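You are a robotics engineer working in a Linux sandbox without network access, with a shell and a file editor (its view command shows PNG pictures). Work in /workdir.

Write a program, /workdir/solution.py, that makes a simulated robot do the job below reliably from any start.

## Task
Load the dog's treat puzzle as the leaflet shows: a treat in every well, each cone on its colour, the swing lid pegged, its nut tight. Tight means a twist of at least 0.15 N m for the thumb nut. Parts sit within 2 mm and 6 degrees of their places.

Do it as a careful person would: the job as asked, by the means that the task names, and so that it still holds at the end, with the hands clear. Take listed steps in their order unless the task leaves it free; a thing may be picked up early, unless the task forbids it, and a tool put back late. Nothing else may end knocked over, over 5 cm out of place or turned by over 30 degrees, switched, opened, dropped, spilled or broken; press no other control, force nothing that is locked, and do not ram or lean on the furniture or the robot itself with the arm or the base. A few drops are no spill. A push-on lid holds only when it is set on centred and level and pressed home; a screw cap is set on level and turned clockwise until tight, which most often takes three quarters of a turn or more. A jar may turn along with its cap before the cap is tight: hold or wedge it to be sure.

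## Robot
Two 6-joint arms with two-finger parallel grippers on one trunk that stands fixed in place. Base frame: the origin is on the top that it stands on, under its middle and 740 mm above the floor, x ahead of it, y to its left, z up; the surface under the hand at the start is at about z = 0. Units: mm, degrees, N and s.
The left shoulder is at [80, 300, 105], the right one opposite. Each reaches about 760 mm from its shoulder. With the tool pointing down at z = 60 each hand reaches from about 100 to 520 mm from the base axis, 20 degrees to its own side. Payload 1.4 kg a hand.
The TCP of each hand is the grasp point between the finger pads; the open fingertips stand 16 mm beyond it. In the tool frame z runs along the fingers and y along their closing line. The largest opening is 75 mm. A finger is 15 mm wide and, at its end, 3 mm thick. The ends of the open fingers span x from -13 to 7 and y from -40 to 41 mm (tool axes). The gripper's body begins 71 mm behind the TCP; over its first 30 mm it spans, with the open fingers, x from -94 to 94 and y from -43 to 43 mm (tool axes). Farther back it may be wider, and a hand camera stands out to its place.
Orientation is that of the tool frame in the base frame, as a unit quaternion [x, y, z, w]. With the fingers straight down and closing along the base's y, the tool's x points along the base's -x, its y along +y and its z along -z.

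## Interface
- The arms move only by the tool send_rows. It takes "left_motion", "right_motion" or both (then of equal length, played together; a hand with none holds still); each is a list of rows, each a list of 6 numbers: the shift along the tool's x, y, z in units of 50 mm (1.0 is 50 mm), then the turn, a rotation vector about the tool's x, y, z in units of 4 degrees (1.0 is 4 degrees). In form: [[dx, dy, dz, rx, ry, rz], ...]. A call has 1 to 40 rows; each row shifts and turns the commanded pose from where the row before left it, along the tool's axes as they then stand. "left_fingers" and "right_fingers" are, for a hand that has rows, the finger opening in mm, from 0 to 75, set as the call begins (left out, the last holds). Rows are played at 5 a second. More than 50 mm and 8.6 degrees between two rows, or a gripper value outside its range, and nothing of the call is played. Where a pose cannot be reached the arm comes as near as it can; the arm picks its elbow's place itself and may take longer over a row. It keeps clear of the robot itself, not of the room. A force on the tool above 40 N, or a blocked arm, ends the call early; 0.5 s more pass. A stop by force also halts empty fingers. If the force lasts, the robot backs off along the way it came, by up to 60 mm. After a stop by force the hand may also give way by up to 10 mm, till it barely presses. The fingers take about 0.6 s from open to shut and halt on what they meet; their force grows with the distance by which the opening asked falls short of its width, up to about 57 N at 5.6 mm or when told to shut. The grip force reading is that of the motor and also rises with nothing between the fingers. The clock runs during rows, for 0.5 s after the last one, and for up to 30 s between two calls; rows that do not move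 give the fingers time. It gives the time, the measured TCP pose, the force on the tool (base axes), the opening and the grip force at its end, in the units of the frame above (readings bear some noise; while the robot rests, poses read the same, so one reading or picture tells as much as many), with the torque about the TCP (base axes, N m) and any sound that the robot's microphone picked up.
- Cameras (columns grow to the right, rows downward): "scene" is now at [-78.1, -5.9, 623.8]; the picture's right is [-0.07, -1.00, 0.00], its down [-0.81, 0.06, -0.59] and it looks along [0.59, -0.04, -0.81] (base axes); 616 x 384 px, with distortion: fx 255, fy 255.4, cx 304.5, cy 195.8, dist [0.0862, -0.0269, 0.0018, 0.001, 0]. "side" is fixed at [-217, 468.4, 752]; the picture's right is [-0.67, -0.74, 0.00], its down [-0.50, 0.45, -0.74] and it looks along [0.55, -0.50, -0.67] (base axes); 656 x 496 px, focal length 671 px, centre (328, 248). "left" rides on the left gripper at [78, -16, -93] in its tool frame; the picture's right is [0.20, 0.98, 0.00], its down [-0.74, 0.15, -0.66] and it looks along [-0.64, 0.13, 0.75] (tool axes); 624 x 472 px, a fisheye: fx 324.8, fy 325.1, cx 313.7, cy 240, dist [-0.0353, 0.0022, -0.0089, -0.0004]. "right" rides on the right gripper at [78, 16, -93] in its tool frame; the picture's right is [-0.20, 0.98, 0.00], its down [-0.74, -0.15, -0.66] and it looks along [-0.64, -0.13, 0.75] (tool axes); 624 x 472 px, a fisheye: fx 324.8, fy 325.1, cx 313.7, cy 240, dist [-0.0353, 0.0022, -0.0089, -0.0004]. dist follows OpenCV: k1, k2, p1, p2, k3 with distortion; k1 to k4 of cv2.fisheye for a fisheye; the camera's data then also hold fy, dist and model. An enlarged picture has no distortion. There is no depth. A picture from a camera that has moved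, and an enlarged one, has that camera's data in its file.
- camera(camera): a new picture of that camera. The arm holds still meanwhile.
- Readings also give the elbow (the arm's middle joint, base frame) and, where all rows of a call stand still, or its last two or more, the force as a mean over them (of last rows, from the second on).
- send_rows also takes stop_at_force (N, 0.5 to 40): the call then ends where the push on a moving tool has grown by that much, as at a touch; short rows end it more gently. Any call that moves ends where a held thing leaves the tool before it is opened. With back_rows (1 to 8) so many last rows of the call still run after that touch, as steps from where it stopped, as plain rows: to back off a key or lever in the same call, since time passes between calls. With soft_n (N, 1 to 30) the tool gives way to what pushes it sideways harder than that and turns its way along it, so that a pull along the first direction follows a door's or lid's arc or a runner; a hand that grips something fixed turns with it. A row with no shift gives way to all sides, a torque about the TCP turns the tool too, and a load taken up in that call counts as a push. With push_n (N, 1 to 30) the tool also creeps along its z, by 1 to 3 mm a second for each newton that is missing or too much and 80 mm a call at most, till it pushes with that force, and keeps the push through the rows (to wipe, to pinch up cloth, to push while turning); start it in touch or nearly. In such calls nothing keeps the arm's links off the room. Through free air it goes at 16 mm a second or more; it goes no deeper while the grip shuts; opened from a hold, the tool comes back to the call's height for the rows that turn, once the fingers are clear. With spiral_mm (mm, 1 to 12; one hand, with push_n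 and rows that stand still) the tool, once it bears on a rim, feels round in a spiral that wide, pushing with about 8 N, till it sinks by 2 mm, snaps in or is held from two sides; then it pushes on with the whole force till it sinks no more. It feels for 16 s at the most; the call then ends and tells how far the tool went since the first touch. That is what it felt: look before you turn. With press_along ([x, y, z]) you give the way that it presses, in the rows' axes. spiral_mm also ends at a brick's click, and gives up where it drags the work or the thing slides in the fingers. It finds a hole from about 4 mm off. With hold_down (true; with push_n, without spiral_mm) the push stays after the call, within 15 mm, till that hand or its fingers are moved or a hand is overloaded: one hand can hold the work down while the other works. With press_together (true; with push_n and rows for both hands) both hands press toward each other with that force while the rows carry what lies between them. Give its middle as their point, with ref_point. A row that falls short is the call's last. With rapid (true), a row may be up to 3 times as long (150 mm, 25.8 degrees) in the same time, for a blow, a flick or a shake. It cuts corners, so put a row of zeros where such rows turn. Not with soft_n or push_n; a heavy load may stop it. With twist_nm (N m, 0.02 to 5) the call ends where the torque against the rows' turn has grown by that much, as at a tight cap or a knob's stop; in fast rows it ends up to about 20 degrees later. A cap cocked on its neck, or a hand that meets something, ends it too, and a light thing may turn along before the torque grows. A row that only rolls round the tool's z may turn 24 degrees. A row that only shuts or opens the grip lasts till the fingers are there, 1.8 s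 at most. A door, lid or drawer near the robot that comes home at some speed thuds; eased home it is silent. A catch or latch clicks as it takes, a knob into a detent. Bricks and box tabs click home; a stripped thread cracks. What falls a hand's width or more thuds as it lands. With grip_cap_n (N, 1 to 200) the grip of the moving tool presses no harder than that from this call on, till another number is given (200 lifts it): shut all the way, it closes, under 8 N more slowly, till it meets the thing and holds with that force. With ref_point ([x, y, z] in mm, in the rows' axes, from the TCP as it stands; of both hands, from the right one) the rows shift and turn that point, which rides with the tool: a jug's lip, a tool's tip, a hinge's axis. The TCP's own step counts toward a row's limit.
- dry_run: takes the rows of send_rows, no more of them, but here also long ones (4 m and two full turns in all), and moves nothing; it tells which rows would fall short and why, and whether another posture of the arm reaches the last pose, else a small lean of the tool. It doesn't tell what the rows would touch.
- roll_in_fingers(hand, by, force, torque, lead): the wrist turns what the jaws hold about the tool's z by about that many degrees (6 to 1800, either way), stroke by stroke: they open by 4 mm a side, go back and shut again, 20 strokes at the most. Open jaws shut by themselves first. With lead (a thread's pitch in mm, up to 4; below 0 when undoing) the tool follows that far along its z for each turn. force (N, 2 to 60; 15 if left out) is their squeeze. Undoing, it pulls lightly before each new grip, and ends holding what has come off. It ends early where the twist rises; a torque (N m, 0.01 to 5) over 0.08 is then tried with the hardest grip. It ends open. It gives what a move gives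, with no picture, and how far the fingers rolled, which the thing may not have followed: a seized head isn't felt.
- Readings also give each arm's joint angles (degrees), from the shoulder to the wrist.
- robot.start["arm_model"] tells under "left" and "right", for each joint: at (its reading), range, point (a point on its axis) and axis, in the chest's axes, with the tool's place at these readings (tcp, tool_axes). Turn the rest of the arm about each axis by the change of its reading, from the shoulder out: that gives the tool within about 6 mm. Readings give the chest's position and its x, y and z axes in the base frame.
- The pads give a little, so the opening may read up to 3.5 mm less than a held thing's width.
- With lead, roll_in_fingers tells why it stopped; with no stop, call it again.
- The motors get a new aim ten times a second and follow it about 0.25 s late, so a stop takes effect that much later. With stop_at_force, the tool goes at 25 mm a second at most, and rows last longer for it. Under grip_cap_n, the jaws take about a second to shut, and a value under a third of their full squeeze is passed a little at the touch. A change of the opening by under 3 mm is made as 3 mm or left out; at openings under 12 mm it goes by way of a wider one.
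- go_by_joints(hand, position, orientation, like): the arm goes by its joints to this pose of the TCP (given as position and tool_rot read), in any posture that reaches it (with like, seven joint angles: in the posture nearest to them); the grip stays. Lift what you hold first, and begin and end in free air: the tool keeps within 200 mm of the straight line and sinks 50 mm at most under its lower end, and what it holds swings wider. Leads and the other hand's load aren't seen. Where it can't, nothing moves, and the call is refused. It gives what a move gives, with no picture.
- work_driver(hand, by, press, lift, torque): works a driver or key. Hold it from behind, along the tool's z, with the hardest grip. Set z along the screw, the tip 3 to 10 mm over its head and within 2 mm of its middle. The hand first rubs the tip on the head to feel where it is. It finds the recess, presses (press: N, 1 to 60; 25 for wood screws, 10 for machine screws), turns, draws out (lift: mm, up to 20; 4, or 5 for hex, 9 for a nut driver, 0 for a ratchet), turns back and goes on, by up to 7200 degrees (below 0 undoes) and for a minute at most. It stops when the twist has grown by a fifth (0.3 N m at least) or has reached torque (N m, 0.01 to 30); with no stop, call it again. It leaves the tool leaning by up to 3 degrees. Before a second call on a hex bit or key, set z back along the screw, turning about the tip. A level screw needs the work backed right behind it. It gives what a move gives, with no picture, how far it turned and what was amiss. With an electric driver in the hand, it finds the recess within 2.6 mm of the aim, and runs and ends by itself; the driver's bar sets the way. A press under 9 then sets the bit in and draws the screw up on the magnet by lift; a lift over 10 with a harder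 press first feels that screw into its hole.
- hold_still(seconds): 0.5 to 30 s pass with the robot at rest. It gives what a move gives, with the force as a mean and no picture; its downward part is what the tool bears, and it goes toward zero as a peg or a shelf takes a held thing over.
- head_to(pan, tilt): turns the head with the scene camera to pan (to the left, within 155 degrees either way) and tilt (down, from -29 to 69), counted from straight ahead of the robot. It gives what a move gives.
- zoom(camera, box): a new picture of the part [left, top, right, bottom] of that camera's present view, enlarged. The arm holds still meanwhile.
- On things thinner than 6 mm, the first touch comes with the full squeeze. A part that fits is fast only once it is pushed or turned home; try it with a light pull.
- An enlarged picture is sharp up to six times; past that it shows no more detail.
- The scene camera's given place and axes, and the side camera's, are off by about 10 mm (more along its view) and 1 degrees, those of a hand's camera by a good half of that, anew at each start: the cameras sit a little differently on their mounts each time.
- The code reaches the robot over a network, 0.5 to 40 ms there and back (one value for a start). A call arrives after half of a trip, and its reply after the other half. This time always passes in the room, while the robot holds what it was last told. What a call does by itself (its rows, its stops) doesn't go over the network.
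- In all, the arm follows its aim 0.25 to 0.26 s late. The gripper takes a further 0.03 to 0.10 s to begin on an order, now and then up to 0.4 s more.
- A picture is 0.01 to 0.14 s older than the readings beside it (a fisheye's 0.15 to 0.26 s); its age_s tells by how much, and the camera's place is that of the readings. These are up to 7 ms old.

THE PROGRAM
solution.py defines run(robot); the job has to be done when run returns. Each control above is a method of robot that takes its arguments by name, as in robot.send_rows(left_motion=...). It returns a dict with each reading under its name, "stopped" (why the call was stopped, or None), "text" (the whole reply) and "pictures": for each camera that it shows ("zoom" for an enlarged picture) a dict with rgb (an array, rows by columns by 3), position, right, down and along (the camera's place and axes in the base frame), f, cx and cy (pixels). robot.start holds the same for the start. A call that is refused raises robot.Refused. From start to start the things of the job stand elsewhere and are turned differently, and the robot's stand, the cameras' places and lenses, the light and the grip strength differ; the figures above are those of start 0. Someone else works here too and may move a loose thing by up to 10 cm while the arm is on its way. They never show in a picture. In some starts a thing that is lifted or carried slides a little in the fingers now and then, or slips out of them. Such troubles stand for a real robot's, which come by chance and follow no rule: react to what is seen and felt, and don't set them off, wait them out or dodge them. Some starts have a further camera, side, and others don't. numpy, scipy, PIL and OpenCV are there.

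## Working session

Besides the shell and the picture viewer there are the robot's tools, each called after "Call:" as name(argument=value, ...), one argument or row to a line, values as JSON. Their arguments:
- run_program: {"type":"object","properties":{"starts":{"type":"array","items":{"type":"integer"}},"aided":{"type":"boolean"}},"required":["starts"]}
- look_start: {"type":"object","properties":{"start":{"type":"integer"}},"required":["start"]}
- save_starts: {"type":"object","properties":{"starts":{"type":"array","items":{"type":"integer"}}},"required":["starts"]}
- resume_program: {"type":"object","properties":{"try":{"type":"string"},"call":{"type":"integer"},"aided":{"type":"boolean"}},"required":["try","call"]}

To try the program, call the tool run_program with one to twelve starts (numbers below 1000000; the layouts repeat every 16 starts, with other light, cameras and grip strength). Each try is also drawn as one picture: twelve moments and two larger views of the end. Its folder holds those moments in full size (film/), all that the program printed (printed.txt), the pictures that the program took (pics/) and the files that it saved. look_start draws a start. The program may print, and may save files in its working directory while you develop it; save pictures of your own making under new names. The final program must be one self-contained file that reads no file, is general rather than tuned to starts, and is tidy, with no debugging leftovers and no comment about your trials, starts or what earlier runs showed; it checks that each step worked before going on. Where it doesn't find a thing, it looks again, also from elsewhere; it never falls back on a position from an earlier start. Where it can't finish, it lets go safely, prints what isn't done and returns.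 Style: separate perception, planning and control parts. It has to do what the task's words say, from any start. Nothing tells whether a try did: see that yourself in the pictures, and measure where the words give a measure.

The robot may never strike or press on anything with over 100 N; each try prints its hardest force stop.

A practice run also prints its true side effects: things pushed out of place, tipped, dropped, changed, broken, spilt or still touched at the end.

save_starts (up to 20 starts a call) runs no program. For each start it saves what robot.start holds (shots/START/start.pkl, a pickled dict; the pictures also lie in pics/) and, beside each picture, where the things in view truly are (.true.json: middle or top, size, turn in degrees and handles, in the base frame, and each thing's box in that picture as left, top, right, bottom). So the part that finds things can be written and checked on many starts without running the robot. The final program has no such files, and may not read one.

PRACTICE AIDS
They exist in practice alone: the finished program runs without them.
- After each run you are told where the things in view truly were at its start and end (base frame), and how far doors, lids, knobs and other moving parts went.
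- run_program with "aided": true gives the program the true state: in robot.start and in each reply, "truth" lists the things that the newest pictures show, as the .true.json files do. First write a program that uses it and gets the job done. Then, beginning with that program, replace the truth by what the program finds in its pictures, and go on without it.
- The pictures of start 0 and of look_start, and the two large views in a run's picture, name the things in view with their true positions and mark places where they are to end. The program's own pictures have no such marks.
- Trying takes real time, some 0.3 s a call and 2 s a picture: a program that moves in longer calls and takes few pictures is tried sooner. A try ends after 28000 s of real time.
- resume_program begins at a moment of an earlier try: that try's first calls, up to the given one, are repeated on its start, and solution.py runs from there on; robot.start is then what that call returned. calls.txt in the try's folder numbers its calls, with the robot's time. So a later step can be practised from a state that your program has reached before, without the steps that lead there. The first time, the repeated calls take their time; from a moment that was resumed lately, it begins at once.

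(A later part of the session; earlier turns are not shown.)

```bash
cd /workdir && cat prog/d_planning.py
```

```text
# ======================================================================================================================
# Planning
# ======================================================================================================================

DOWN = about("y", 180.0)
FINGERTIP = 16.0        # beyond the TCP
BITE = 6.0              # by which the fingertips reach past a part's axis
JAW_PLAY = 5.0          # on each side of a part that is to be taken
TRAVEL_HEIGHT = 84.0    # of the lowest point of the hand and its load
JOINT_MARGIN = 8.0
SIGHTINGS = 7           # looks at the board that calibrate an arm
RELAY_COST = 2.0        # of setting a part down on its way
TILTS = np.arange(-180, 180, 5)
# Points of the left hand, each with the distance that the robot keeps between it and the axis of its own shoulder
HAND_BULK = np.array([[77, -19, -109, 54], [-7, 46, -60, 54], [-7, -46, -60, 54], [-49, 21, -86, 80], [-49, -21, -86, 80]])


class Kinematics:
    """One arm: a swivel, three pitch joints, a wrist yaw and a roll, with the errors that calibration has found."""

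    def __init__(self, start, side):
        model, chest = start["arm_model"][side], np.array(start["chest position"])
        real = [i for i, axis in enumerate(model["axis"]) if any(axis)]
        self.zero = np.array(model["at"])[real]
        self.limits = np.array(model["range"])[real]
        self.points = np.array(model["point"])[real] + chest
        self.axes = unit(np.array(model["axis"])[real])
        self.tool = pose_of(model["tool_axes"], model["tcp"] + chest)
        self.base = self.points[0] * [1, 1, 0]
        square = np.r_[0, self.zero[1:4], 90, 0]
        square[3] += rotation_of(DOWN @ inv(self.forward(square)))[1]
        links = self._links(square)
        self.points = np.array([apply(link, point) for link, point in zip(links, self.points)])
        self.axes = np.array([link[:3, :3] @ axis for link, axis in zip(links, self.axes)])
        self.tool, self.zero = links[-1] @ self.tool, square
        self.offsets, self.stand, self.camera_slip = np.zeros(6), np.eye(4), np.eye(4)

    def _links(self, joints):
        links, pose = [], np.eye(4)
        for point, axis, angle in zip(self.points, self.axes, np.moveaxis(joints - self.zero, -1, 0)):
            pose = pose @ shift(point) @ turn(np.multiply.outer(angle, axis)) @ shift(-point)
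            links.append(pose)
        return links

    def forward(self, joints):
        """The tool's pose as the robot reads it."""
        return self._links(joints)[-1] @ self.tool

    def inverse(self, poses):
        """Elbow-up joint angles for poses as the robot reads them; out of reach, the elbow is past its limit."""
        wrist = np.r_[self.points[5, :2], self.points[4, 2]]
        motion = poses.reshape(-1, 4, 4) @ inv(self.tool)
        at = apply(motion, wrist[None])[:, 0] - self.base
        swivel = np.degrees(np.arctan2(at[:, 1], at[:, 0]))
        pitch, yaw, roll = Rotation.from_matrix((about("z", -swivel) @ motion)[:, :3, :3]).as_euler("YXZ", True).T
        shoulder, elbow, knuckle, centre = (np.vstack([self.points[1:4], wrist]) - self.base) @ [1, 0, -1j]
        upper, fore = elbow - shoulder, knuckle - elbow
        span = norm(at[:, :2]) - 1j * at[:, 2] - (centre - knuckle) * np.exp(1j * np.radians(pitch)) - shoulder
        bend = np.arccos(np.clip((abs(span) ** 2 - abs(upper) ** 2 - abs(fore) ** 2) / (2 * abs(upper * fore)), -1, 1))
        bend -= np.angle(fore / upper)
        lift = np.angle(span / (upper + fore * np.exp(1j * bend)))
        lift, bend = np.degrees(lift), np.degrees(bend)
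        turns = np.stack([swivel, lift, bend, pitch - lift - bend, yaw, roll], 1)
        return (self.zero + turns * np.sign(self.axes.sum(1))).reshape(poses.shape[:-2] + (6,))

    def pose(self, joints):
        """Where the tool truly is."""
        return self.stand @ self.forward(joints + self.offsets)

    def joints(self, poses):
        return self.inverse(inv(self.stand) @ poses) - self.offsets

    def camera(self, joints, reported):
        return self.pose(joints) @ inv(self.forward(joints)) @ reported @ self.camera_slip

    def margin(self, joints):
        return np.minimum(joints - self.limits[:, 0], self.limits[:, 1] - joints).min(-1) - JOINT_MARGIN

    def body_room(self, joints):
        """The room between the hand and the arm's own shoulder and upper arm."""
        links = self._links(joints)
        bulk = apply(links[-1] @ self.tool, HAND_BULK[:, :3] * [1, np.sign(self.base[1]), 1])
        shoulder = distance_to(apply(inv(links[0]), bulk), self.base + [33, 0, 0], self.base + [35, 0, 124])
        upper_arm = distance_to(apply(inv(links[1]), bulk), self.points[1], self.points[2]) - 8
        return (np.minimum(shoulder, upper_arm) - HAND_BULK[:, 3]).min(-1)

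    def bearing(self, poses):
        offset = poses[..., :3, 3] - self.base
        return np.degrees(np.arctan2(offset[..., 1], offset[..., 0]))

    def polar(self, bearing, radius, z, heading=0.0, tilt=0.0):
        """Tool poses around the arm's foot; a positive tilt points the fingers away from it."""
        return (shift(self.base + UP * z) @ about("z", bearing) @ shift(radius, 0, 0)
                @ about("z", heading) @ about("y", -tilt) @ DOWN)

    def calibrate(self, sightings, tip_rays):
        """Fits the errors to (joints, reported camera, board in the camera's frame) and to the rays of the fingertips.

        Returns the board's pose and the misfit, which is about 1 when all is well."""
        joints, reported, boards = (np.array(column) for column in zip(*sightings))
        first = levelled(reported[0] @ boards[0])
        mount = inv(self.forward(joints[0])) @ reported[0]
        noise = np.outer(norm(boards[:, :3, 3]) / 200, [0.4, 0.4, 0.4, 0.12, 0.12, 0.12])

        def adopt(x):
            self.offsets, self.camera_slip = x[:6], nudge(x[6:12])
            self.stand = shift(self.base + UP * x[12]) @ turn([x[13], x[14], 0]) @ shift(-self.base)
            return first @ nudge([x[15], x[16], 0, 0, 0, x[17]])

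        def misses(x):
            error = inv(adopt(x)) @ self.camera(joints, reported) @ boards
            tips = apply(inv(mount @ self.camera_slip), [[4 + x[18], side * (39.3 + x[19]), FINGERTIP] for side in (-1, 1)])
            return np.r_[(np.c_[error[:, :3, 3], rotation_of(error)] / noise).ravel(), np.cross(tips, tip_rays).ravel() / 0.2]

        x, left = solve(misses, [2] * 6 + [5, 5, 9] + [0.7] * 3 + [4, 1, 1, 50, 50, 10, 0.5, 0.4])
        return adopt(x), np.sqrt(np.mean(left ** 2))


# ---------------------------------------------------------------------------------------------------------- obstacles

def finger(side, opening):
    """Corners of one finger in the tool's frame."""
    sections = ((0, -4.5, 4.5, 2.5), (8, -8, 6, 4), (20, -13, 7, 7), (36, -16, 10, 16), (55, -20, 14, 27))
    return np.array([[x, side * (opening / 2 + y), FINGERTIP - up] for up, back, front, thick in sections
                     for x in (back, (back + front) / 2, front) for y in (0, thick)])


def hand_points(opening):
    plate = [[x, y, -71] for x in (-94, -47, 0) for y in (-43, 0, 43)]
    camera = [[x, y, z] for x, z in ((50, -85), (94, -80), (94, -115)) for y in (-30, 0, 30)]
    wrist = [[x, y, z] for x, y in ((-90, 0), (-44, 42), (-44, -42)) for z in (-130, -200)]
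    return np.vstack([finger(-1, opening), finger(1, opening), plate, camera, wrist])


def block(pose, size, top, corner=0.0):
    """An upright prism with a rounded rectangle as its footprint."""
    return [*pose[:2, 3], np.radians(yaw_of(pose)), size[0] / 2 - corner, size[1] / 2 - corner, corner, top]


def post(point, radius, top):
    return block(shift(point), (2 * radius, 2 * radius), top, radius)


def block_around(thing):
    points = thing.points
    (x, y), size, yaw = cv2.minAreaRect(np.float32(points[:, :2]))
    corner = min(size) / 2 if lean_of(thing.pose) < 30 and thing.kind is not LID else 5
    return block(shift(x, y, 0) @ about("z", yaw), size, points[:, 2].max(), corner)


def clearance(points, blocks):
    """For each set of points, its least distance from the blocks; below 0 inside one."""
    least = np.full(points.shape[:-2], 50.0)
    for x, y, yaw, half_length, half_width, corner, top in blocks:
        local = (points[..., 0] - x + 1j * (points[..., 1] - y)) * np.exp(-1j * yaw)
        u, v = abs(local.real) - half_length, abs(local.imag) - half_width
        aside = np.hypot(np.maximum(u, 0), np.maximum(v, 0)) + np.minimum(np.maximum(u, v), 0) - corner
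        least = np.minimum(least, np.maximum(aside, points[..., 2] - top).min(-1))
    return least


@dataclass
class Table:
    """What is known of the things on the table."""
    feet: list
    places: list
    board: np.ndarray = None
    leaflet: np.ndarray = None
    trays: list = field(default_factory=list)
    loose: list = field(default_factory=list)
    holders: list = field(default_factory=list)     # the sockets in which the pegs stood
    letdowns: list = field(default_factory=list)    # things that could not be taken

    def level(self, point):
        surfaces = [(self.board, BOARD_SIZE, BOARD_TOP)] + [(tray, TRAY_SIZE, TRAY_FLOOR) for tray in self.trays]
        return next((z for pose, size, z in surfaces if np.all(abs(apply(inv(pose), point)[:2]) < np.divide(size, 2))), 0.0)

    def placed(self, board):
        return [Thing(place.kind, place.pose(board)) for place in self.places if place.filled]

    def note(self, thing):
        """Adds a loose thing, unless it is printed on the leaflet, part of the robot, in its place or known better."""
        def same(others, within):
            return [other for other in others if other.kind is thing.kind and norm((other.middle - thing.middle)[:2]) < within]

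        printed = apply(inv(self.leaflet), thing.middle)
        if printed[0] > 0 and abs(printed[1]) < LEAFLET_WIDTH / 2 + 0.4 * printed[0] or not -30 < thing.middle[0] < 580:
            return
        if min(norm((thing.middle - foot)[:2]) for foot in [*self.feet, 0 * UP]) < 62 or same(self.placed(self.board), 28):
            return
        thing.doubt += 3 * len(same(self.letdowns, 20))
        known = same(self.loose, 18)
        if all(thing.doubt < other.doubt for other in known):
            self.loose = [other for other in self.loose if other not in known] + [thing]

    def walls(self):
        """What the hand cannot pass over: the head's mast and the leaning leaflet."""
        return [post([0, 0, 0], 28, 900), *(block(self.leaflet @ shift(150 + 0.42 * z, 0, 0), (300, LEAFLET_WIDTH + 30), z + 30)
                                            for z in range(0, 270, 30))]

    def blocks(self, without=None):
        out = [*self.walls(), post([0, 0, 0], 48, 60), *(post(holder, 12, 18) for holder in self.holders),
               *(post(foot, 42, 150) for foot in self.feet), *(block(shift(foot - [8, 0, 0]), (70, 205), 5) for foot in self.feet),
               block(self.board, BOARD_SIZE, BOARD_TOP, 24), post(apply(self.board, [*STUD, 0]), 5, BOARD_TOP + STUD_HEIGHT)]
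        length, width = TRAY_SIZE
        for tray in self.trays:
            out.append(block(tray, TRAY_SIZE, TRAY_FLOOR - 2))
            for side in (-1, 1):
                out.append(block(tray @ shift(side * (length / 2 - 2), 0, 0), (4, width), TRAY_RIM))
                out.append(block(tray @ shift(0, side * (width / 2 - 2), 0), (length, 4), TRAY_RIM))
        others = [thing for thing in self.loose if thing is not without and thing.doubt < 1.5]
        return out + [block_around(thing) for thing in others + self.placed(self.board)]


# ------------------------------------------------------------------------------------------------------------- grasps

def headings(kind):
    return about("z", np.arange(0, 360, kind.period or 15))


def grasps(kind):
    """Tool poses in the part's frame, by tilt about the closing line and by heading."""
    tilt = np.radians(TILTS)
    tips = np.c_[-BITE * np.sin(tilt), 0 * tilt, kind.waist + (kind.grip - kind.waist) * np.cos(tilt) + 3 * np.sin(2 * abs(tilt))]
    return headings(kind)[None] @ (shift(tips) @ about("y", TILTS) @ DOWN @ shift(0, 0, -FINGERTIP))[:, None]


def rate(arm, tools, opening, blocks, rise):
    """A cost for each tool pose, from which the hand must also be able to rise straight; infinite if it won't do."""
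    cost = np.full(tools.shape[:-2], np.inf)
    usable = (tools[..., 2, 2] < -0.3) & (abs(tools[..., 2, 1]) < 0.35)
    if not usable.any():
        return cost
    poses = tools[usable]
    joints = arm.joints(poses)
    margin = np.minimum(arm.margin(joints), arm.margin(arm.joints(shift(0, 0, rise) @ poses)))
    points, fingers = apply(poses, hand_points(opening)), 2 * len(finger(1, opening))
    near = [b for b in blocks if norm(poses[0, :2, 3] - b[:2]) < 300 + sum(b[3:6])]
    room = np.minimum(clearance(points[:, :fingers], near), clearance(points[:, fingers:], near) - 5)
    body_room = arm.body_room(joints)
    tilt = np.degrees(np.arccos(np.clip(-poses[:, 2, 2], -1, 1)))
    barred = (margin < 0) | (room < -4) | (body_room < 3) | (points[..., 2].min(1) < 0) | (points[:, fingers:, 2].min(1) < 8)
    cost[usable] = np.where(barred, np.inf, (tilt / 14) ** 2 + 0.5 * ramp(margin, 8, 0) ** 2 + 0.3 * (joints[:, 5] / 100) ** 2
                            + 1.5 * ramp(room, 8, 0) ** 2 + 3 * np.maximum(1 - room, 0) + 5 * ramp(body_room, 22, 3))
    return cost


def rate_taking(arm, kind, pose, blocks):
    return rate(arm, pose @ grasps(kind), kind.width + 2 * JAW_PLAY, blocks, 20)


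def rate_placing(arm, table, place, holds, without=None):
    """The same for tool poses in the part's frame at a place; it is good to have the rings in the camera's view."""
    tools = place.pose(table.board, place.release) @ holds
    cost = rate(arm, tools, place.kind.width + 6, table.blocks(without), place.entry - place.release + 8)
    rings = apply(inv(tools), apply(table.board, [[*xy, 0] for xy in RINGS.values()]))
    return cost + 0.25 * ramp(rings[..., 0], 30, 70).sum(-1)


def by_promise(tools, cost, count=20):
    """Indices of the usable tool poses, the cheapest first; each makes those like it less promising."""
    cost, turns = cost.ravel().copy(), tools.reshape(-1, 4, 4)[:, :3, :3].reshape(-1, 9)
    while count and np.isfinite(cost.min()):
        best, count = cost.argmin(), count - 1
        yield best
        cost += 3 * ramp(norm(turns - turns[best]), 0.7, 0)
        cost[best] = np.inf


def free_spots(table, kind, without=None):
    """Poses on the table where a part can be set down with room around it, those within reach of both arms first."""
    spots = []
    for lean in (0, 90)[kind is PEG:len(kind.rests)]:
        radius = max(kind.width, kind.height) / 2 + 18
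        rim = np.vstack([lathed([(radius, 0), (radius / 2, 0)], 12) + [x, 0, TRAY_FLOOR + 2]
                         for x in (np.linspace(-88, 88, 5) if kind is LID else [0])])
        grid = np.array([shift(x, y, 0) @ about("z", yaw) for x in range(110, 440, 30) for y in range(-330, 331, 30)
                         for yaw in (range(0, 180, 30) if kind is LID else [0])])
        grid = grid[clearance(apply(grid, rim), table.blocks(without)) > 0]
        grid = grid[np.argsort(np.max([norm(grid[:, :3, 3] - foot) for foot in table.feet], 0))[:12 if lean else 36]]
        spots += [shift(0, 0, table.level(spot[:3, 3])) @ spot @ about("z", yaw) @ kind.resting(lean)
                  for spot in grid for yaw in (range(0, 360, 45) if lean else [0])]
    return spots


@dataclass
class Move:
    """One arm takes a thing at one tilt and brings it to its place, or to a spot from where it can be taken better."""
    cost: float
    side: str = None
    thing: Thing = None
    place: Place = None
    onward: np.ndarray = None     # by tilt, the cost of setting it down
    spot: np.ndarray = None


def plan_move(arms, table, places):
    """The best next move toward filling one of the places; None if no arm can do one."""
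    moves, relays = [Move(np.inf)], []
    things = [thing for thing in table.loose if any(thing.kind is place.kind for place in places)]
    taking = {(side, thing): rate_taking(arm, thing.kind, thing.pose, table.blocks(thing)).min(1) + thing.doubt
              for side, arm in arms.items() for thing in things}
    for place in places:
        itself = next((thing for thing in things if norm(thing.middle - place.pose(table.board)[:3, 3]) < 45), None)
        placing = {side: rate_placing(arm, table, place, grasps(place.kind), itself).min(1) for side, arm in arms.items()}
        for (side, thing), cost in taking.items():
            if thing.kind is place.kind:
                moves.append(Move((cost + placing[side]).min(), side, thing, place, placing[side]))
                relays.append((cost.min() + np.min(list(placing.values())) + RELAY_COST, side, thing, place, placing))
    bound, side, thing, place, placing = min(relays, key=lambda relay: relay[0], default=[np.inf] * 5)
    if bound < min(move.cost for move in moves):
        blocks = table.blocks(thing)
        for spot in free_spots(table, thing.kind, thing):
            there = {other: rate_taking(arm, thing.kind, spot, blocks).min(1) for other, arm in arms.items()}
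            onward = min((there[other] + placing[other]).min() for other in arms)
            moves.append(Move((taking[side, thing] + there[side]).min() + RELAY_COST + onward, side, thing, place, there[side], spot))
    best = min(moves, key=lambda move: move.cost)
    return best if np.isfinite(best.cost) else None


# -------------------------------------------------------------------------------------------------------------- paths

def eased(arm, poses, points=None):
    """The poses tilted and pushed outward as far as the arm needs; with points, raised till those can travel."""
    each, room = np.arange(len(poses)), 3 if points is None else 16
    for _ in range(2):
        frames = about("z", arm.bearing(poses))
        options = turn(-np.arange(0, 50, 1.5)[:, None, None] * frames[:, :3, 1]) @ poses
        options[..., :3, 3] = poses[:, :3, 3]
        if points is not None:
            options[..., 2, 3] += np.maximum(TRAVEL_HEIGHT - apply(options, points)[..., 2].min(-1), 0)
        poses = options[np.minimum(arm.margin(arm.joints(options)), -0.5).argmax(0), each]
        if arm.body_room(arm.joints(poses)).min() >= room:
            break
        options = shift(np.arange(0, 130, 4)[:, None, None] * frames[:, :3, 0]) @ poses
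        poses = options[np.minimum(arm.body_room(arm.joints(options)), room).argmax(0), each]
    return poses


def plan_crossing(arm, first, last, points, walls):
    """Joint angles from one raised pose to another; the hand is drawn in on the way if a wall is in between."""
    best = None, -np.inf
    needed = min(10, *clearance(apply(np.array([first, last]), points), walls)) - 2
    for radius in (None, 280, 168):
        drawn_in = [arm.polar(arm.bearing(end), radius, 125.0) for end in (first, last)] if radius else []
        stations = arm.joints(np.array([first, *drawn_in, last]))
        joints = np.vstack([np.linspace(a, b, 2 + int(abs(b - a).max() / 5))[1:] for a, b in zip(stations, stations[1:])])
        poses = eased(arm, arm.pose(joints), points)
        spare = clearance(apply(poses, points), walls).min() - needed
        if spare > best[1]:
            best = arm.joints(poses), spare
        if spare >= 0:
            break
    return best[0]


def plan_sightings(arm, lens, mount, table):
    """Tool poses, as unlike each other as can be, from which the hand's camera sees the whole board."""
    poses = np.array([arm.polar(arm.bearing(table.board) + aside, radius, z, heading, tilt)
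                      for aside in (-18, 0, 18) for radius in (200, 260, 320, 380, 430) for z in (105.0, 145.0)
                      for heading in (-75, -40, 0, 40, 75) for tilt in (-10, 5, 18)])
    joints = arm.joints(poses)
    poses = poses[(arm.margin(joints) > 0) & (arm.body_room(joints) > 20)
                  & (clearance(apply(poses, hand_points(75)), table.walls()) > 25)]
    wells = apply(table.board, [[*xy, 0] for xy in WELLS])
    shown = lens.inside(lens.pixels(apply(lens.pose @ inv(poses @ mount), wells)), 50).sum(1)
    slant = unit(apply(poses, mount[None, :3, 3])[:, 0] - table.board[:3, 3])[:, 2]
    quality = shown + 8 * np.minimum(slant, 0.7)
    poses = poses[quality >= min(quality.max() - 0.6, np.sort(quality)[-5 * SIGHTINGS:][0])]
    joints = arm.joints(poses) * [2, 1, 1, 1, 2, 0.5]
    chosen = [norm(joints - joints.mean(0)).argmin()]
    while len(chosen) < SIGHTINGS:
        chosen.append(norm(joints[:, None] - joints[chosen]).min(1).argmax())
    return poses[sorted(chosen, key=lambda i: joints[i, 5])]
```

```bash
cd /workdir && cat prog/e_control.py prog/f_job.py
```

```text
# ======================================================================================================================
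# Control
# ======================================================================================================================

DITHER = np.outer((-1) ** np.arange(12) * np.linspace(1, 0, 12, endpoint=False), [0.7, 0.6, -0.8, 1.0, 1.5, 1.5])
FRICTION_LAG = np.array([0.2, 0.3, 0.15, 0.3, 0.35, 0.3])
PARK_BEARING = 75.0


class Setback(Exception):
    """A step did not go as expected; the table has to be looked at again."""


class Arm:
    """Moves one arm to true poses. Its joints sag and stick, so every aim is checked against the readings."""

    def __init__(self, robot, side):
        self.robot, self.side = robot, side
        self.model = Kinematics(robot.start, side)
        self._note(robot.start)
        self.lens = View(robot.start["pictures"][side])
        self.mount = inv(self.reading) @ self.lens.pose
        self.command, self.trim = self.joints, np.zeros(6)
        self.held, self.hold = None, None       # the kind in the fingers, and its pose in the tool's frame
        self.parked = None

    def _note(self, reply):
        rotation = Rotation.from_quat(reply[self.side + "_tool_rot"]).as_rotvec(degrees=True)
        self.reading = shift(reply[self.side + "_position"]) @ turn(rotation)
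        self.joints = self.model.inverse(self.reading)
        self.width = reply[self.side + "_gripper_width"]
        self.torque = np.array(reply[self.side + "_moment"])

    @property
    def pose(self):
        return self.model.pose(self.joints)

    @property
    def points(self):
        load = [] if self.held is None else [apply(self.hold, self.held.points[::4])]
        return np.vstack([hand_points(self.width), *load])

    def rows(self, path):
        poses = self.model.forward(np.vstack([self.command, path]))
        steps = inv(poses[:-1]) @ poses[1:]
        return np.c_[steps[:, :3, 3] / 50, rotation_of(steps) / 4]

    def play(self, path, **options):
        """Commands the joint angles, one to a row."""
        self.parked = None
        for start in range(0, len(path), 40):
            part = path[start:start + 40]
            reply = self.robot.send_rows(**{self.side + "_motion": self.rows(part).tolist()}, **options)
            self._note(reply)
            self.command = part[-1]
            if reply["stopped"] or "out of reach" in reply["text"]:
                self.command = self.joints
                raise Setback(f"the {self.side} arm was stopped: {reply['stopped'] or 'out of reach'}")

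    def follow(self, joints, step=28.0, **options):
        """Passes through the joint angles in rows of at most step mm, and comes to rest."""
        way = np.vstack([self.command, joints + self.trim])
        rows = self.rows(way[1:])
        run = np.r_[0, np.cumsum(np.maximum(norm(rows[:, :3]) * 50 / step, norm(rows[:, 3:]) * 4 / 6) + 1e-6)]
        at = np.linspace(0, run[-1], int(run[-1]) + 2)[1:]
        self.play(np.array([np.interp(np.r_[at, at[-1]], run, column) for column in way.T]).T, **options)

    def line(self, pose, step=12.0, **options):
        """Goes straight to the pose, leading each joint by as much as its friction holds it back."""
        first = self.model.pose(self.command - self.trim)
        joints = self.model.joints(between(first, pose, 2 + int(norm(gap(pose, first)[:3]) / 10)))
        self.follow(joints + FRICTION_LAG * np.clip((joints - self.joints) / 0.6, -1, 1), step, **options)

    def settle(self, pose, within=0.6):
        """Comes to rest at the pose. A fading dither shakes the joints out of their friction."""
        aim = self.model.joints(pose)
        if norm(gap(pose, self.pose)[:3]) > 6:
            self.line(pose)
        for gain in (0.9, 0.6, 0.5, 0.4, 0.4, 0.3):
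            self.play(aim + self.trim + np.vstack([DITHER, np.zeros((2, 6))]))
            miss = gap(pose, self.pose)[:3]
            self.trim = np.clip(self.trim + gain * (aim - self.joints), -1.5, 1.5)
            if norm(miss * [1, 1, 0.5]) < within:
                break

    def lower(self, pose, stage=8.0):
        """Goes straight down to the pose in stages, and gives up where it is held up. Returns the height left."""
        height = self.pose[2, 3] - pose[2, 3]
        for z in np.linspace(height, 0, 2 + int(abs(height) / stage))[1:]:
            self.line(shift(0, 0, z) @ pose, step=5.0)
            if self.pose[2, 3] - pose[2, 3] - z > 3.5:
                break
        return self.pose[2, 3] - pose[2, 3]

    def rise(self, straight=0.0):
        """Goes up by so much without turning, and on to travelling height."""
        here = self.pose
        if straight:
            self.line(eased(self.model, shift(0, 0, straight) @ here[None])[0], step=7.0)
            here = self.pose
        top = eased(self.model, here[None], self.points)[0]
        if top[2, 3] > here[2, 3] + 3:
            self.follow(self.model.joints(eased(self.model, between(here, top, 6))))

    def cross(self, pose, walls, **options):
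        """Goes at travelling height to the pose, or to above it."""
        self.rise()
        ends = eased(self.model, np.array([self.pose, pose]), self.points)
        self.follow(plan_crossing(self.model, *ends, self.points, walls), **options)

    def descend(self, pose):
        self.follow(self.model.joints(eased(self.model, between(self.pose, pose, 6))), step=16.0)

    def can_reach(self, pose):
        """Asks the robot whether its own body is in the way between here and the pose."""
        rows = self.rows(self.model.joints(between(self.pose, pose, 8)) + self.trim)
        return "fall short" not in self.robot.dry_run(**{self.side + "_motion": rows.tolist()})["text"]

    def park(self, walls, bearing=PARK_BEARING):
        if self.parked != bearing:
            self.cross(self.model.polar(bearing * np.sign(self.model.base[1]), 240, 195.0, tilt=10.0), walls)
            self.parked = bearing

    def fingers(self, opening):
        return {self.side + "_fingers": float(np.clip(opening, 0, 75))}

    def set_fingers(self, opening, **options):
        self.play(np.tile(self.command, (3, 1)), **self.fingers(opening), **options)

    def grip(self, kind, hold):
        self.set_fingers(0, grip_cap_n=kind.squeeze)
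        self.play(np.tile(self.command, (3, 1)))
        self.held, self.hold = kind, hold
        if not self.holding():
            self.let_go()
            raise Setback(f"the fingers did not close on the {kind.name}")

    def holding(self):
        return self.held is not None and -6 < self.width - self.held.width < 4.5

    def let_go(self, play=4.0):
        kind, self.held = self.held, None
        self.set_fingers(max(self.width, kind.width) + 2 * play, grip_cap_n=200)

    def feel_in(self, radius):
        """Presses down and searches in a spiral for the way in."""
        reply = self.robot.send_rows(**{self.side + "_motion": [[0.0] * 6] * 3}, push_n=6, spiral_mm=radius,
                                     press_along=(-UP @ self.pose[:3, :3]).tolist())
        self.resume(reply)

    def screw(self, angle, torque):
        reply = self.robot.roll_in_fingers(hand=self.side, by=angle, force=25, torque=torque, lead=THREAD_PITCH)
        self.held = None
        self.resume(reply)
        return reply

    def resume(self, reply):
        """Takes over after a call in which the robot chose the way."""
        self._note(reply)
        self.command = self.joints + self.trim

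    def _correct(self, view):
        """Gives a picture its true pose. The arm creeps on after a move; the picture tells how far."""
        self.reading = shift(view.eye - (self.reading @ self.mount)[:3, 3]) @ self.reading
        self.joints = self.model.inverse(self.reading)
        view.pose = self.model.camera(self.joints, view.pose)
        return view

    def raw_look(self):
        return View(self.robot.camera(camera=self.side)["pictures"][self.side])

    def look(self):
        return self._correct(self.raw_look())

    def look_closely(self, points):
        """An enlarged picture of the points."""
        pixels = self.lens.pixels(apply(self.lens.pose @ inv(self.pose @ self.mount @ self.model.camera_slip), points))
        reply = self.robot.zoom(camera=self.side, box=box_around(pixels, self.lens.size))
        return self._correct(View(reply["pictures"]["zoom"]))

    def hidden(self, view, load=True):
        """The mask of what the fingers, and what they hold, cover in a picture."""
        solids = [apply(self.pose, finger(side, self.width)[part]) for side in (-1, 1) for part in (slice(18), slice(12, None))]
        if load and self.held is not None:
            solids += [apply(self.pose @ self.hold, solid) for solid in self.held.solids]
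        return view.cover(solids, grow=round(0.8 * view.scale(self.pose[:3, 3])))


def box_around(pixels, size, spare=22):
    half = max(55, np.ptp(pixels, axis=0).max() / 2 + spare)
    middle = (pixels.min(0) + pixels.max(0)) / 2
    return [int(edge) for edge in np.r_[np.maximum(middle - half, 0), np.minimum(middle + half, size)]]


# ======================================================================================================================
# The job
# ======================================================================================================================

TABLE_BOX = (-60, 760, -640, 660)
BOARD_BOX = (40, 600, -400, 450)
ON_LEVEL = [20, 20, 1.0, 0.15, 0.15, 10]      # spreads for a fit: x, y, z and the turns about them
UNKNOWN = [20, 20, 20, 4, 4, 10]
STANDING = [20, 20, 2.5, 2.5, 2.5, 30]
IN_HAND = [1.5, 0.5, 1.0, 0.7, 1.2, 1.5]
SLID = [8, 1, 8, 2, 15, 5]
TIGHT = 0.3


class Job:
    def __init__(self, robot):
        self.robot = robot
        self.arms = {side: Arm(robot, side) for side in ("left", "right")}
        self.models = {side: arm.model for side, arm in self.arms.items()}
        self.steps = leaflet_steps()
        self.table = Table([model.base for model in self.models.values()], sum(self.steps, []))
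        self.scene_error = np.eye(4)
        self.scene = None

    # ------------------------------------------------------------------------------------------------- looking around

    def use(self, side):
        """That arm, with the other one out of its way."""
        for other, arm in self.arms.items():
            if other != side and arm.parked is None:
                arm.park(self.table.walls())
        return self.arms[side]

    def nearest_arm(self, point):
        return self.use(min(self.models, key=lambda side: norm(self.models[side].base - point)))

    def scene_view(self, points=None):
        if points is None:
            view = self.scene = View(self.robot.camera(camera="scene")["pictures"]["scene"])
        else:
            pixels = self.scene.pixels(points)
            box = np.clip(np.r_[pixels.min(0), pixels.max(0)], 0, np.tile(self.scene.size, 2))
            view = View(self.robot.zoom(camera="scene", box=[int(edge) for edge in box])["pictures"]["zoom"])
        view.pose = self.scene_error @ view.pose
        return view

    def get_bearings(self):
        table = self.table
        view = View(self.robot.start["pictures"]["scene"])
        table.board = search_board(view, BOARD_BOX)
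        table.leaflet, table.trays = search_furniture(view, TABLE_BOX, table.board)
        self.robot.head_to(pan=0, tilt=62)
        self.calibrate(self.use("right"))
        anchor = table.board
        arm = self.use("left")
        self.calibrate(arm)
        arm.model.stand, table.board = anchor @ inv(table.board) @ arm.model.stand, anchor

    def calibrate(self, arm):
        """Finds the errors of an arm and its camera from the latest looks at the board, once these agree."""
        table, sightings, views, poses = self.table, [], [], []
        for _ in range(4 * SIGHTINGS):
            poses = poses or list(plan_sightings(arm.model, arm.lens, arm.mount, table))
            pose = eased(arm.model, poses.pop()[None], arm.points)[0]
            arm.cross(pose, table.walls(), **arm.fingers(75))
            arm.settle(pose, within=10)
            view = arm.raw_look()
            views.append(view)
            seen = locate_board(view, table.board, UNKNOWN)
            if seen is None:
                continue
            if norm(gap(seen, table.board)[:2]) > 45:
                poses, sightings = [], []
            table.board = levelled(seen)
            sightings.append((arm.model.inverse(view.pose @ inv(arm.mount)), view.pose, inv(view.pose) @ seen))
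            if len(sightings) >= SIGHTINGS:
                tip_rays = view.rays(find_fingertips(views, arm.mount)) @ view.pose[:3, :3]
                board, misfit = arm.model.calibrate(sightings[-SIGHTINGS:], tip_rays)
                if misfit < 2:
                    table.board = board
                    return
        raise Setback(f"the {arm.side} camera could not be calibrated on the board")

    def survey(self, bearing=PARK_BEARING):
        """Maps the table with the scene camera, whose errors the board shows."""
        table = self.table
        for arm in self.arms.values():
            arm.park(table.walls(), bearing)
        whole = self.scene_view()
        rough = search_board(whole, BOARD_BOX)
        corners = [[x, y, 0] for x in (-140, 140) for y in (-100, 100)]
        seen = locate_board(self.scene_view(apply(rough, corners)), rough, UNKNOWN)
        if seen is not None:
            correction = table.board @ inv(seen)
            self.scene_error, whole.pose = correction @ self.scene_error, correction @ whole.pose
        table.leaflet, table.trays = search_furniture(whole, TABLE_BOX, table.board)
        table.loose = []
        for xs in ((-30, 300), (220, 560)):
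            for ys in ((-620, -130), (-240, 260), (150, 640)):
                self.take_stock(self.scene_view([[x, y, 0] for x in xs for y in ys]))

    def take_stock(self, view):
        table = self.table
        for kind in PARTS:
            for agreement, pose in find_parts(view, kind, table.level):
                thing = Thing(kind, pose, 12 * max(0.0, 0.75 - agreement))
                known = [other for other in table.loose if other.kind is kind and norm(other.middle - thing.middle) < 18]
                if table.may_be_loose(thing) and all(thing.doubt < other.doubt for other in known):
                    table.loose = [other for other in table.loose if other not in known] + [thing]

    def see_board(self, arm):
        """A picture of the hand's camera, with which the board's pose is brought up to date."""
        view = arm.look()
        board = locate_board(view, self.table.board, ON_LEVEL, arm.hidden(view))
        if board is None:
            raise Setback("the board is not where it was")
        self.board_seen = board
        self.table.board = levelled(board)
        return view

    # --------------------------------------------------------------------------------------------------------- taking

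    def see_thing(self, arm, thing, within):
        view = arm.look()
        hidden = arm.hidden(view)
        patches = [pose for _, pose in find_parts(view, thing.kind, lambda _: thing.pose[2, 3])
                   if norm(gap(pose, thing.pose)[:2]) < within]
        pose = locate_part(view, thing.kind, [thing.pose, *patches], STANDING, 5, hidden)
        if pose is None or norm(gap(pose, thing.pose)[:2]) > within:
            raise Setback(f"the {thing.kind.name} is not where it was seen")
        return pose

    def choose_grasp(self, arm, move, pose):
        """The best tool poses, in its own frame, on a thing that is now seen at this pose."""
        thing = move.thing
        mapped = Thing(thing.kind, shift(*gap(thing.pose, pose)[:2], 0) @ pose)
        cost = rate(arm.model, mapped.pose @ grasps(thing.kind), thing.kind.width + 2 * JAW_PLAY, self.table.blocks(thing), 22)
        cost += move.onward[:, None]
        order = np.argsort(cost, axis=None)[:np.isfinite(cost).sum()]
        if not len(order):
            raise Setback(f"there is no way to take the {thing.kind.name}")
        return grasps(thing.kind).reshape(-1, 4, 4)[order]

    def take(self, arm, move):
        thing, kind, walls = move.thing, move.thing.kind, self.table.walls()
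        opening = arm.fingers(kind.width + 2 * JAW_PLAY)
        arm.cross(thing.pose @ self.choose_grasp(arm, move, thing.pose)[0], walls, **opening)
        pose = self.see_thing(arm, thing, 22)
        choices = self.choose_grasp(arm, move, pose)
        grasp = next((grasp for grasp in choices[:25] if arm.can_reach(pose @ grasp)), None)
        if grasp is None:
            raise Setback(f"the robot's body is in the way of the {kind.name}")
        above = shift(0, 0, kind.height - kind.grip + 10)
        arm.cross(pose @ grasp, walls)
        arm.descend(above @ pose @ grasp)
        arm.settle(eased(arm.model, above @ pose @ grasp[None])[0], within=2)
        closer = self.see_thing(arm, Thing(kind, pose), 8)
        pose = aligned(kind, closer, pose)
        if arm.lower(pose @ grasp, stage=14) > 3.5:
            raise Setback(f"the fingers met something beside the {kind.name}")
        hold = inv(arm.pose) @ pose
        hold[1, 3] = -(hold[:3, :3] @ UP)[1] * (kind.grip + BITE)
        arm.grip(kind, hold)
        self.table.loose.remove(thing)
        arm.rise(straight=22)

    # -------------------------------------------------------------------------------------------------------- placing

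    def see_load(self, arm):
        """Measures how the part lies in the fingers."""
        kind = arm.held
        if not arm.holding():
            raise Setback(f"the {kind.name} has slipped out of the fingers")
        expected = arm.pose @ arm.hold
        view = arm.look() if kind is LID else arm.look_closely(apply(expected, kind.points))
        hidden = arm.hidden(view, load=False)
        expected = arm.pose @ arm.hold
        pinch = arm.pose @ shift(0, 0, FINGERTIP - BITE)
        pose = locate_part(view, kind, [expected], IN_HAND, 2.5, hidden, pinch)
        if pose is None:
            pose = locate_part(view, kind, [expected], SLID, 10, hidden, pinch)
        if pose is None:
            raise Setback(f"the {kind.name} cannot be made out in the fingers")
        arm.hold = inv(arm.pose) @ aligned(kind, pose, expected)

    def choose_heading(self, arm, place):
        turns = headings(place.kind)
        cost = rate_placing(arm.model, self.table, place, turns @ inv(arm.hold))
        if not np.isfinite(cost.min()):
            raise Setback(f"the {place.kind.name} cannot be brought to its place as it is held")
        return turns[cost.argmin()]

    def bring(self, arm, place):
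        """Carries the load to just over its place, centred by the camera. Returns the tool's pose at height 0."""
        for _ in range(3):
            heading, board = self.choose_heading(arm, place), self.table.board
            arm.cross(place.pose(board, place.entry) @ heading @ inv(arm.hold), self.table.walls())
            self.see_board(arm)
            if norm(gap(board, self.table.board)) < 10:
                break
        self.see_load(arm)
        over = shift(0, 0, place.entry + 4.5)
        arm.descend(over @ place.pose(self.board_seen, 0) @ heading @ inv(arm.hold))
        for attempt in range(4):
            aim = over @ place.pose(self.board_seen, 0) @ heading
            arm.settle(aim @ inv(arm.hold), within=0.5 if attempt else 1.5)
            self.see_board(arm)
            if attempt == 0:
                self.see_load(arm)
            miss = gap(over @ place.pose(self.board_seen, 0) @ heading, arm.pose @ arm.hold)
            if norm(miss[:2]) < 0.5:
                break
        return place.pose(self.board_seen, 0) @ heading @ inv(arm.hold)

    def put(self, arm, place):
        tool = self.bring(arm, place)
        left = arm.lower(shift(0, 0, place.release - 1.5) @ tool, stage=9) - 1.5
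        if left > place.entry - place.release - 3.5 and place.kind is not NUT:
            arm.feel_in(3)
            tool = shift(*gap(arm.pose, tool)[:2], 0) @ tool
            left = arm.lower(shift(0, 0, place.release - 1.5) @ tool, stage=9) - 1.5
        if place.kind is NUT:
            arm.screw(1500, TIGHT)
        else:
            arm.let_go(1.5 if place.kind is TREAT else 4.0)
        arm.rise(straight=place.kind.height - place.kind.grip + 5)
        self.check(arm, place)
        place.filled = True

    def check(self, arm, place):
        view = self.see_board(arm)
        expected = place.pose(self.board_seen)
        hidden = arm.hidden(view)
        if place.kind is TREAT:
            hidden |= ~view.cover([apply(place.pose(self.board_seen, 0), lathed([(WELL_RADIUS - 1, 0)]))])
        pose = locate_part(view, place.kind, [expected], STANDING, 5, hidden)

    def set_down(self, arm, spot):
        """Sets the load down on a free spot."""
        kind = arm.held
        tools = spot @ headings(kind) @ inv(arm.hold)
        cost = rate(arm.model, tools, kind.width + 2 * JAW_PLAY, self.table.blocks(), 22)
        tool = tools[cost.argmin()]
        arm.cross(tool, self.table.walls())
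        arm.descend(shift(0, 0, 12) @ tool)
        arm.settle(shift(0, 0, 12) @ tool, within=2)
        arm.lower(shift(0, 0, -1) @ tool)
        self.table.loose.append(Thing(kind, arm.pose @ arm.hold))
        arm.let_go()
        arm.rise(straight=kind.height - kind.grip + 5)

    # ------------------------------------------------------------------------------------------------------ the whole

    def advance(self, places):
        move = plan_move(self.models, self.table, places)
        if move is None:
            raise Setback(f"no {places[0].kind.name} is in sight and in reach")
        arm = self.use(move.side)
        self.take(arm, move)
        if move.spot is None:
            self.put(arm, move.place)
        else:
            self.set_down(arm, move.spot)

    def recover(self):
        """Empties the hands and looks at everything again."""
        for arm in self.arms.values():
            if arm.holding():
                arm.rise(straight=25)
                spots = free_spots(self.table, Thing(arm.held, arm.pose @ arm.hold))
                self.set_down(arm, spots[0])
            elif arm.parked is None:
                arm.held = None
                arm.rise(straight=25)
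        self.survey()

    def run(self):
        self.get_bearings()
        self.survey()
        self.work()

    def work(self):
        for step in self.steps:
            setbacks = 0
            while setbacks < 2 and (places := [place for place in step if not place.filled]):
                try:
                    self.advance(places)
                except Setback:
                    setbacks += 1
                    self.recover()


def aligned(kind, pose, like):
    """The same pose of a part, turned within its symmetry to be nearest to another."""
    angle = rotation_of(inv(pose) @ like)[2]
    return pose @ about("z", angle - wrap(angle, kind.period) if kind.period else angle)


def run(robot):
    Job(robot).run()
```

```bash
cd /workdir && cat build.sh devtail.py ed.py dev.py; cat tmp/t3.py; ls runs exp
```

```text
#!/bin/sh
# build.sh [final] | build.sh [experiment.py or -] [checkpoint]
cd /workdir; cat prog/[a-z]_*.py > solution.py
if [ "$1" != final ]; then
  cat devtail.py >> solution.py
  [ -f "$1" ] && cat "$1" >> solution.py
  [ -n "$2" ] && python3 -c "import sys,zlib,base64; print('_RESUME =', base64.b64encode(zlib.compress(open('$2','rb').read())))" >> solution.py
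fi
(cd tmp; PYTHONPATH=..:$PYTHONPATH python3 -B -c "import solution") && wc -l solution.py


# ---- development tracing (not part of the final program)
import pickle as _pk, time as _tm, traceback as _tb
np.set_printoptions(precision=1, suppress=True, linewidth=200)
_LOG = open('trace.txt', 'w'); _S = dict(n=0, t=0, calls=0, fits=[], job=None)
def _log(*a): print('[%d %.0fs]' % (_S['calls'], _S['t']), *a, file=_LOG, flush=True)
class _Spy:
    def __init__(s, r): s._r = r; s.start = r.start; s.Refused = r.Refused
    def __getattr__(s, k):
        def call(**kw):
            r = getattr(s._r, k)(**kw); _S['calls'] += 1; _S['t'] = r.get('time_s', _S['t'])
            if r.get('truth'): _S['truth'] = r['truth']
            if r.get('stopped') or k in ('roll_in_fingers',) or 'spiral_mm' in kw or 'twist_nm' in kw or (k == 'dry_run' and 'short' in r['text']):
                _log(k, '|', ' '.join(l for l in r['text'].split('\n') if not l.startswith(('left_', 'right_', 'chest', 'head', 'time')))[:500])
            return r
        return call
_vi = View.__init__
def _vinit(s, p): _vi(s, p); s.call = _S['calls']
View.__init__ = _vinit
def _wrap(owner, name, show):
    f = getattr(owner, name) if owner else globals()[name]
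    def g(*a, **k):
        out = f(*a, **k)
        m = show(out, *a, **k)
        if m is not None: _log(name, m)
        return out
    setattr(owner, name, g) if owner else globals().__setitem__(name, g)
def _fit(out, view, kind, guess, spread, reach, hidden=None, pivot=None):
    _S['last'] = _S.get('last', [])[-8:] + [out]
    _S['fits'].append(dict(call=view.call, cam=view.pose, kind=kind.name, guess=guess, pose=out.pose, share=out.share, edges=out.edges, spread=spread, reach=reach, pivot=pivot,
                           hidden=None if hidden is None else np.packbits(hidden), board=getattr(_S['job'], 'board_seen', None)))
def _q(pose):
    f = [x for x in _S['last'] if x.pose is pose] or _S['last'][-1:]
    return '%s q=%.2f/%d' % ('NONE' if pose is None else '', f[0].share, f[0].edges)
_wrap(None, 'fit', _fit)
_wrap(None, 'locate_board', lambda o, v, g, *a: '%s %s' % (_q(o), '' if o is None else gap(o, g)))
_wrap(None, 'locate_part', lambda o, v, k, g, *a: '%s %s %s' % (k.name, _q(o), '' if o is None else '%s at %s' % (gap(o, g[0]), o[:3, 3])))
_wrap(None, 'plan_move', lambda m, *a: m and '%s %s from %s to %s cost %.1f' % (m.side, m.thing.kind.name, m.thing.pose[:3, 3], m.place.xy if m.spot is None else m.spot[:3, 3], m.cost))
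_wrap(Kinematics, 'calibrate', lambda o, s, *a: 'misfit %.2f board %s %.1f dq %s slip %s stand %s' % (o[1], o[0][:3, 3], yaw_of(o[0]), s.offsets, gap(s.camera_slip, np.eye(4)), gap(s.stand, np.eye(4))))
_wrap(Arm, 'settle', lambda o, s, p, within=0: '%s' % gap(p, s.pose) if within < 5 else None)
_wrap(Arm, 'lower', lambda o, s, p, **k: 'left %.1f %s' % (o, gap(p, s.pose)[:2]))
_wrap(Arm, 'grip', lambda o, s, k, h: 'width %.1f hold %s tilt %.0f q %s' % (s.width, h[:3, 3], 180 - lean_of(s.pose), s.joints.round()))
_wrap(Job, 'survey', lambda o, s, *a: ' '.join('%s(%.0f,%.0f|%.1f)' % (t.kind.name, *t.pose[:2, 3], t.doubt) for t in s.table.loose) + ' trays %s leaflet %s err %s' % ([t[:2, 3].tolist() for t in s.table.trays], s.table.leaflet[:2, 3], gap(s.scene_error, np.eye(4))))
_si = Setback.__init__
def _sinit(s, *a): _si(s, *a); _log('SETBACK', *a)
Setback.__init__ = _sinit
_ji = Job.__init__
def _jinit(s, r): _ji(s, r); _S['job'] = s
Job.__init__ = _jinit
import io as _io, base64 as _b64, zlib as _zl
_KINDS = {k.name: k for k in PARTS + (BOARD,)}
class _Out(_pk.Pickler):
    def persistent_id(s, o):
        if isinstance(o, Kind): return ('kind', o.name)
        if isinstance(o, _Spy): return ('robot', 0)
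        if isinstance(o, np.ndarray) and o.size > 100000: return ('big', o.shape)
        if isinstance(o, type) and globals().get(o.__name__) is o and o.__module__ == Job.__module__: return ('class', o.__name__)
def _save(job):
    b = _io.BytesIO(); _Out(b).dump((job, _S['calls'])); open('ck_%d.pkl' % _S['calls'], 'wb').write(b.getvalue())
def _restore(robot, data):
    class In(_pk.Unpickler):
        def persistent_load(s, p): return _KINDS[p[1]] if p[0] == 'kind' else robot if p[0] == 'robot' else globals()[p[1]] if p[0] == 'class' else np.zeros(p[1], np.float32)
    job, _S['calls'] = In(_io.BytesIO(data)).load(); _S['job'] = job
    return job
_adv = Job.advance
def _advance(s, *a, **k): _save(s); return _adv(s, *a, **k)
Job.advance = _advance
_RESUME = None
_run = run
def _resumed(robot, job): job.work()
def run(robot):
    robot = _Spy(robot)
    try: _resumed(robot, _restore(robot, _zl.decompress(_b64.b64decode(_RESUME)))) if _RESUME else _run(robot)
    except Exception: _log(_tb.format_exc()); print(_tb.format_exc()[-400:])
    finally: _pk.dump(_S['fits'], open('fits.pkl', 'wb'))
import glob
def rep(a, b, n=1):
    hits = [p for p in glob.glob('/workdir/prog/*.py') + ['/workdir/devtail.py'] if a in open(p).read()]
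    assert len(hits) == 1, (len(hits), a)
    s = open(hits[0]).read(); assert n == 0 or s.count(a) == n, (s.count(a), a)
    open(hits[0], 'w').write(s.replace(a, b))
def cut(a, z, b):
    """replace from a up to (not including) z"""
    hits = [p for p in glob.glob('/workdir/prog/*.py') if a in open(p).read()]
    assert len(hits) == 1, (len(hits), a)
    s = open(hits[0]).read(); assert s.count(a) == 1, a
    i = s.index(a); j = s.index(z, i + len(a)) if z else len(s)
    open(hits[0], 'w').write(s[:i] + b + s[j:])
import glob, json, pickle, sys, time
from PIL import Image
for _f in sorted(glob.glob('/workdir/prog/[a-z]_*.py')): exec(compile(open(_f).read(), _f, 'exec'))
np.set_printoptions(precision=2, suppress=True, linewidth=170)
def load(path):
    d = json.load(open(path + '.json')); d['rgb'] = np.array(Image.open(path + '.png').convert('RGB')); return View(d)
def dots(im, px, c, r=0):
    for p in np.reshape(px, (-1, 2)):
        if np.abs(p).max() < 5000: cv2.circle(im, tuple(np.round(p).astype(int).tolist()), r, c, -1)
def rect(T, size, n=40):
    t = np.linspace(-1, 1, n); o = np.ones(n)
    return apply(T, np.c_[np.r_[t, t, o, -o] * size[0] / 2, np.r_[o, -o, t, t] * size[1] / 2, np.zeros(4 * n)])
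def sheet(ims, cols, name='tmp/m.png'):
    h = max(i.shape[0] for i in ims); w = max(i.shape[1] for i in ims); rows = -(-len(ims) // cols)
    out = np.zeros((rows * h, cols * w, 3), np.uint8)
    for k, i in enumerate(ims): out[k // cols * h:k // cols * h + i.shape[0], k % cols * w:k % cols * w + i.shape[1]] = i
    Image.fromarray(out).save(name)
NAMES = {'round dog treat': 'treat', 'locking peg': 'peg', 'spacer ring': 'spacer', 'red hiding cone': 'red cone', 'green hiding cone': 'green cone', 'yellow hiding cone': 'yellow cone'}
KIND = {k.name: k for k in PARTS + (BOARD,)}
def fitview(run, f):
    v = load(picfile(run, f['call'])); v.pose = f['cam']; return v
def picfile(run, call):
    C = [int(l.split()[0]) for l in open(run + '/calls.txt') if l.split()[-1] in ('camera', 'zoom')]
    P = sorted((p[:-4] for p in glob.glob(run + '/pics/*.png') if '/000_' not in p), key=lambda p: int(p.split('/')[-1].split('_')[0]))
    if len(P) < len(C): return P[len(P) - len(C) + C.index(call + C[-len(P)] - min(f['call'] for f in fits(run)))]
    return P[C.index(call)]
def fithidden(v, f): return None if f['hidden'] is None else np.unpackbits(f['hidden'])[:v.size.prod()].reshape(v.size[::-1]) > 0
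def overlay(run, f, size=400, pose=None, crop=True):
    v = fitview(run, f); k = KIND[f['kind']]; pose = f['pose'] if pose is None else pose; hid = fithidden(v, f)
    pts = [circle(*c[:4])[0] for c in k.circles] + ([outline(v, pose, k.solids, 100)[0]] if k.solids else [])
    px = v.pixels(apply(pose, np.vstack(pts))); im = np.clip(255 * (v.image / 255) ** .8, 0, 255).astype(np.uint8)
    c = np.clip((px.min(0) + px.max(0)) / 2, 0, v.size); h = min(max(np.ptp(px, axis=0).max() * .85, 30), 312) if crop else 312
    if not crop: c = v.size / 2
    s = size / (2 * h); M = np.float32([[s, 0, size / 2 - s * c[0]], [0, s, size / 2 - s * c[1]]])
    im = cv2.warpAffine(im, M, (size, size), flags=cv2.INTER_CUBIC)
    if hid is not None:
        m = cv2.warpAffine(np.uint8(hid), M, (size, size)); im[(m > 0) & (cv2.erode(m, np.ones((3, 3))) == 0)] = (90, 90, 0)
    found, n = match_edges(v, k, pose, 3, hid)
    dots(im, (px - c) * s + size / 2, (255, 255, 255)); dots(im, (found[:, 3:5] - c) * s + size / 2, (0, 255, 0), 1)
    cv2.putText(im, '%d %s %.2f' % (f['call'], f['kind'], f['share']), (4, 14), 0, .45, (255, 255, 0), 1); return im
def fits(run): return pickle.load(open(run + '/fits.pkl', 'rb'))
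def show(run, calls, cols=4, size=380, kind=None, crop=True):
    F = fits(run); ims = []
    for c in calls:
        c_f = [f for f in F if f['call'] == c and (kind is None or f['kind'] == kind)]
        c_f = [f for f in c_f if f['kind'] == c_f[-1]['kind']]
        ims.append(overlay(run, max(c_f, key=lambda f: f['share'] * f['edges']), size, crop=crop))
    sheet(ims, cols)
exec(open('dev.py').read())
KIND={k.name:k for k in PARTS}
def truth_table(s):
    st=pickle.load(open(f'shots/{s}/start.pkl','rb')); arms={a:Kinematics(st,a) for a in('left','right')}
    T=[]
    for c in('scene','side','left','right'):
        for t in json.load(open(f'shots/{s}/pics/000_{c}.true.json'))['things']:
            if not any(u['centre']==t['centre'] for u in T): T.append(t)
    steps=leaflet_steps(); tb=Table([a.base for a in arms.values()],sum(steps,[]))
    for t in T:
        if 'foot_top_z' not in t: continue
        P=shift(*t['centre'][:2],t['foot_top_z'][0])@about('z',t['yaw']); n=NAMES.get(t['name'],t['name'])
        if n=='puzzle board': tb.board=shift(0,0,BOARD_TOP)@P
        elif 'tray' in n: tb.trays.append(P)
        elif n in KIND: tb.loose.append(Thing(KIND[n],P))
    v=load(f'shots/{s}/pics/000_scene'); B=search_board(v,(60,560,-350,400)); L,_=search_furniture(v,(-60,760,-620,640),B)
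    tb.leaflet=shift(*(tb.board-B)[:2,3],0)@L
    return st,arms,steps,tb
if __name__=='__main__':
  for s in map(int,sys.argv[1:]):
    st,arms,steps,tb=truth_table(s); out=[]; t0=time.time()
    for step in steps:
        for _ in range(12):
            todo=[p for p in step if not p.filled]
            if not todo: break
            m=plan_move(arms,tb,todo)
            if m is None: out.append('NONE:'+todo[0].kind.name); break
            c=rate_taking(arms[m.side],tb,m.thing).min(1)+m.onward*(1 if m.spot is None else .5)
            out.append(f"{m.thing.kind.name[:2]}{m.side[0].upper()}{TILTS[c.argmin()]}/{m.cost:.1f}"+('' if m.spot is None else '>%d,%d'%tuple(m.spot[:2,3])))
            tb.loose.remove(m.thing)
            if m.spot is None: m.place.filled=True
            else: tb.loose.append(Thing(m.thing.kind,m.spot))
    print(s,'%.0fs'%(time.time()-t0),' '.join(out))
exp:
e1.py
e2.py
e3.py
e4.py
e5.py
e6.py
e7.py

runs:
002_start0
003_start1
004_start0
005_start11
005_start27
005_start4
006_start11
006_start27
006_start4
007_start0
008_start4
009_start4
010_start0
010_start11
010_start5
011_start11
012_start0
013_start0
014_start0
```

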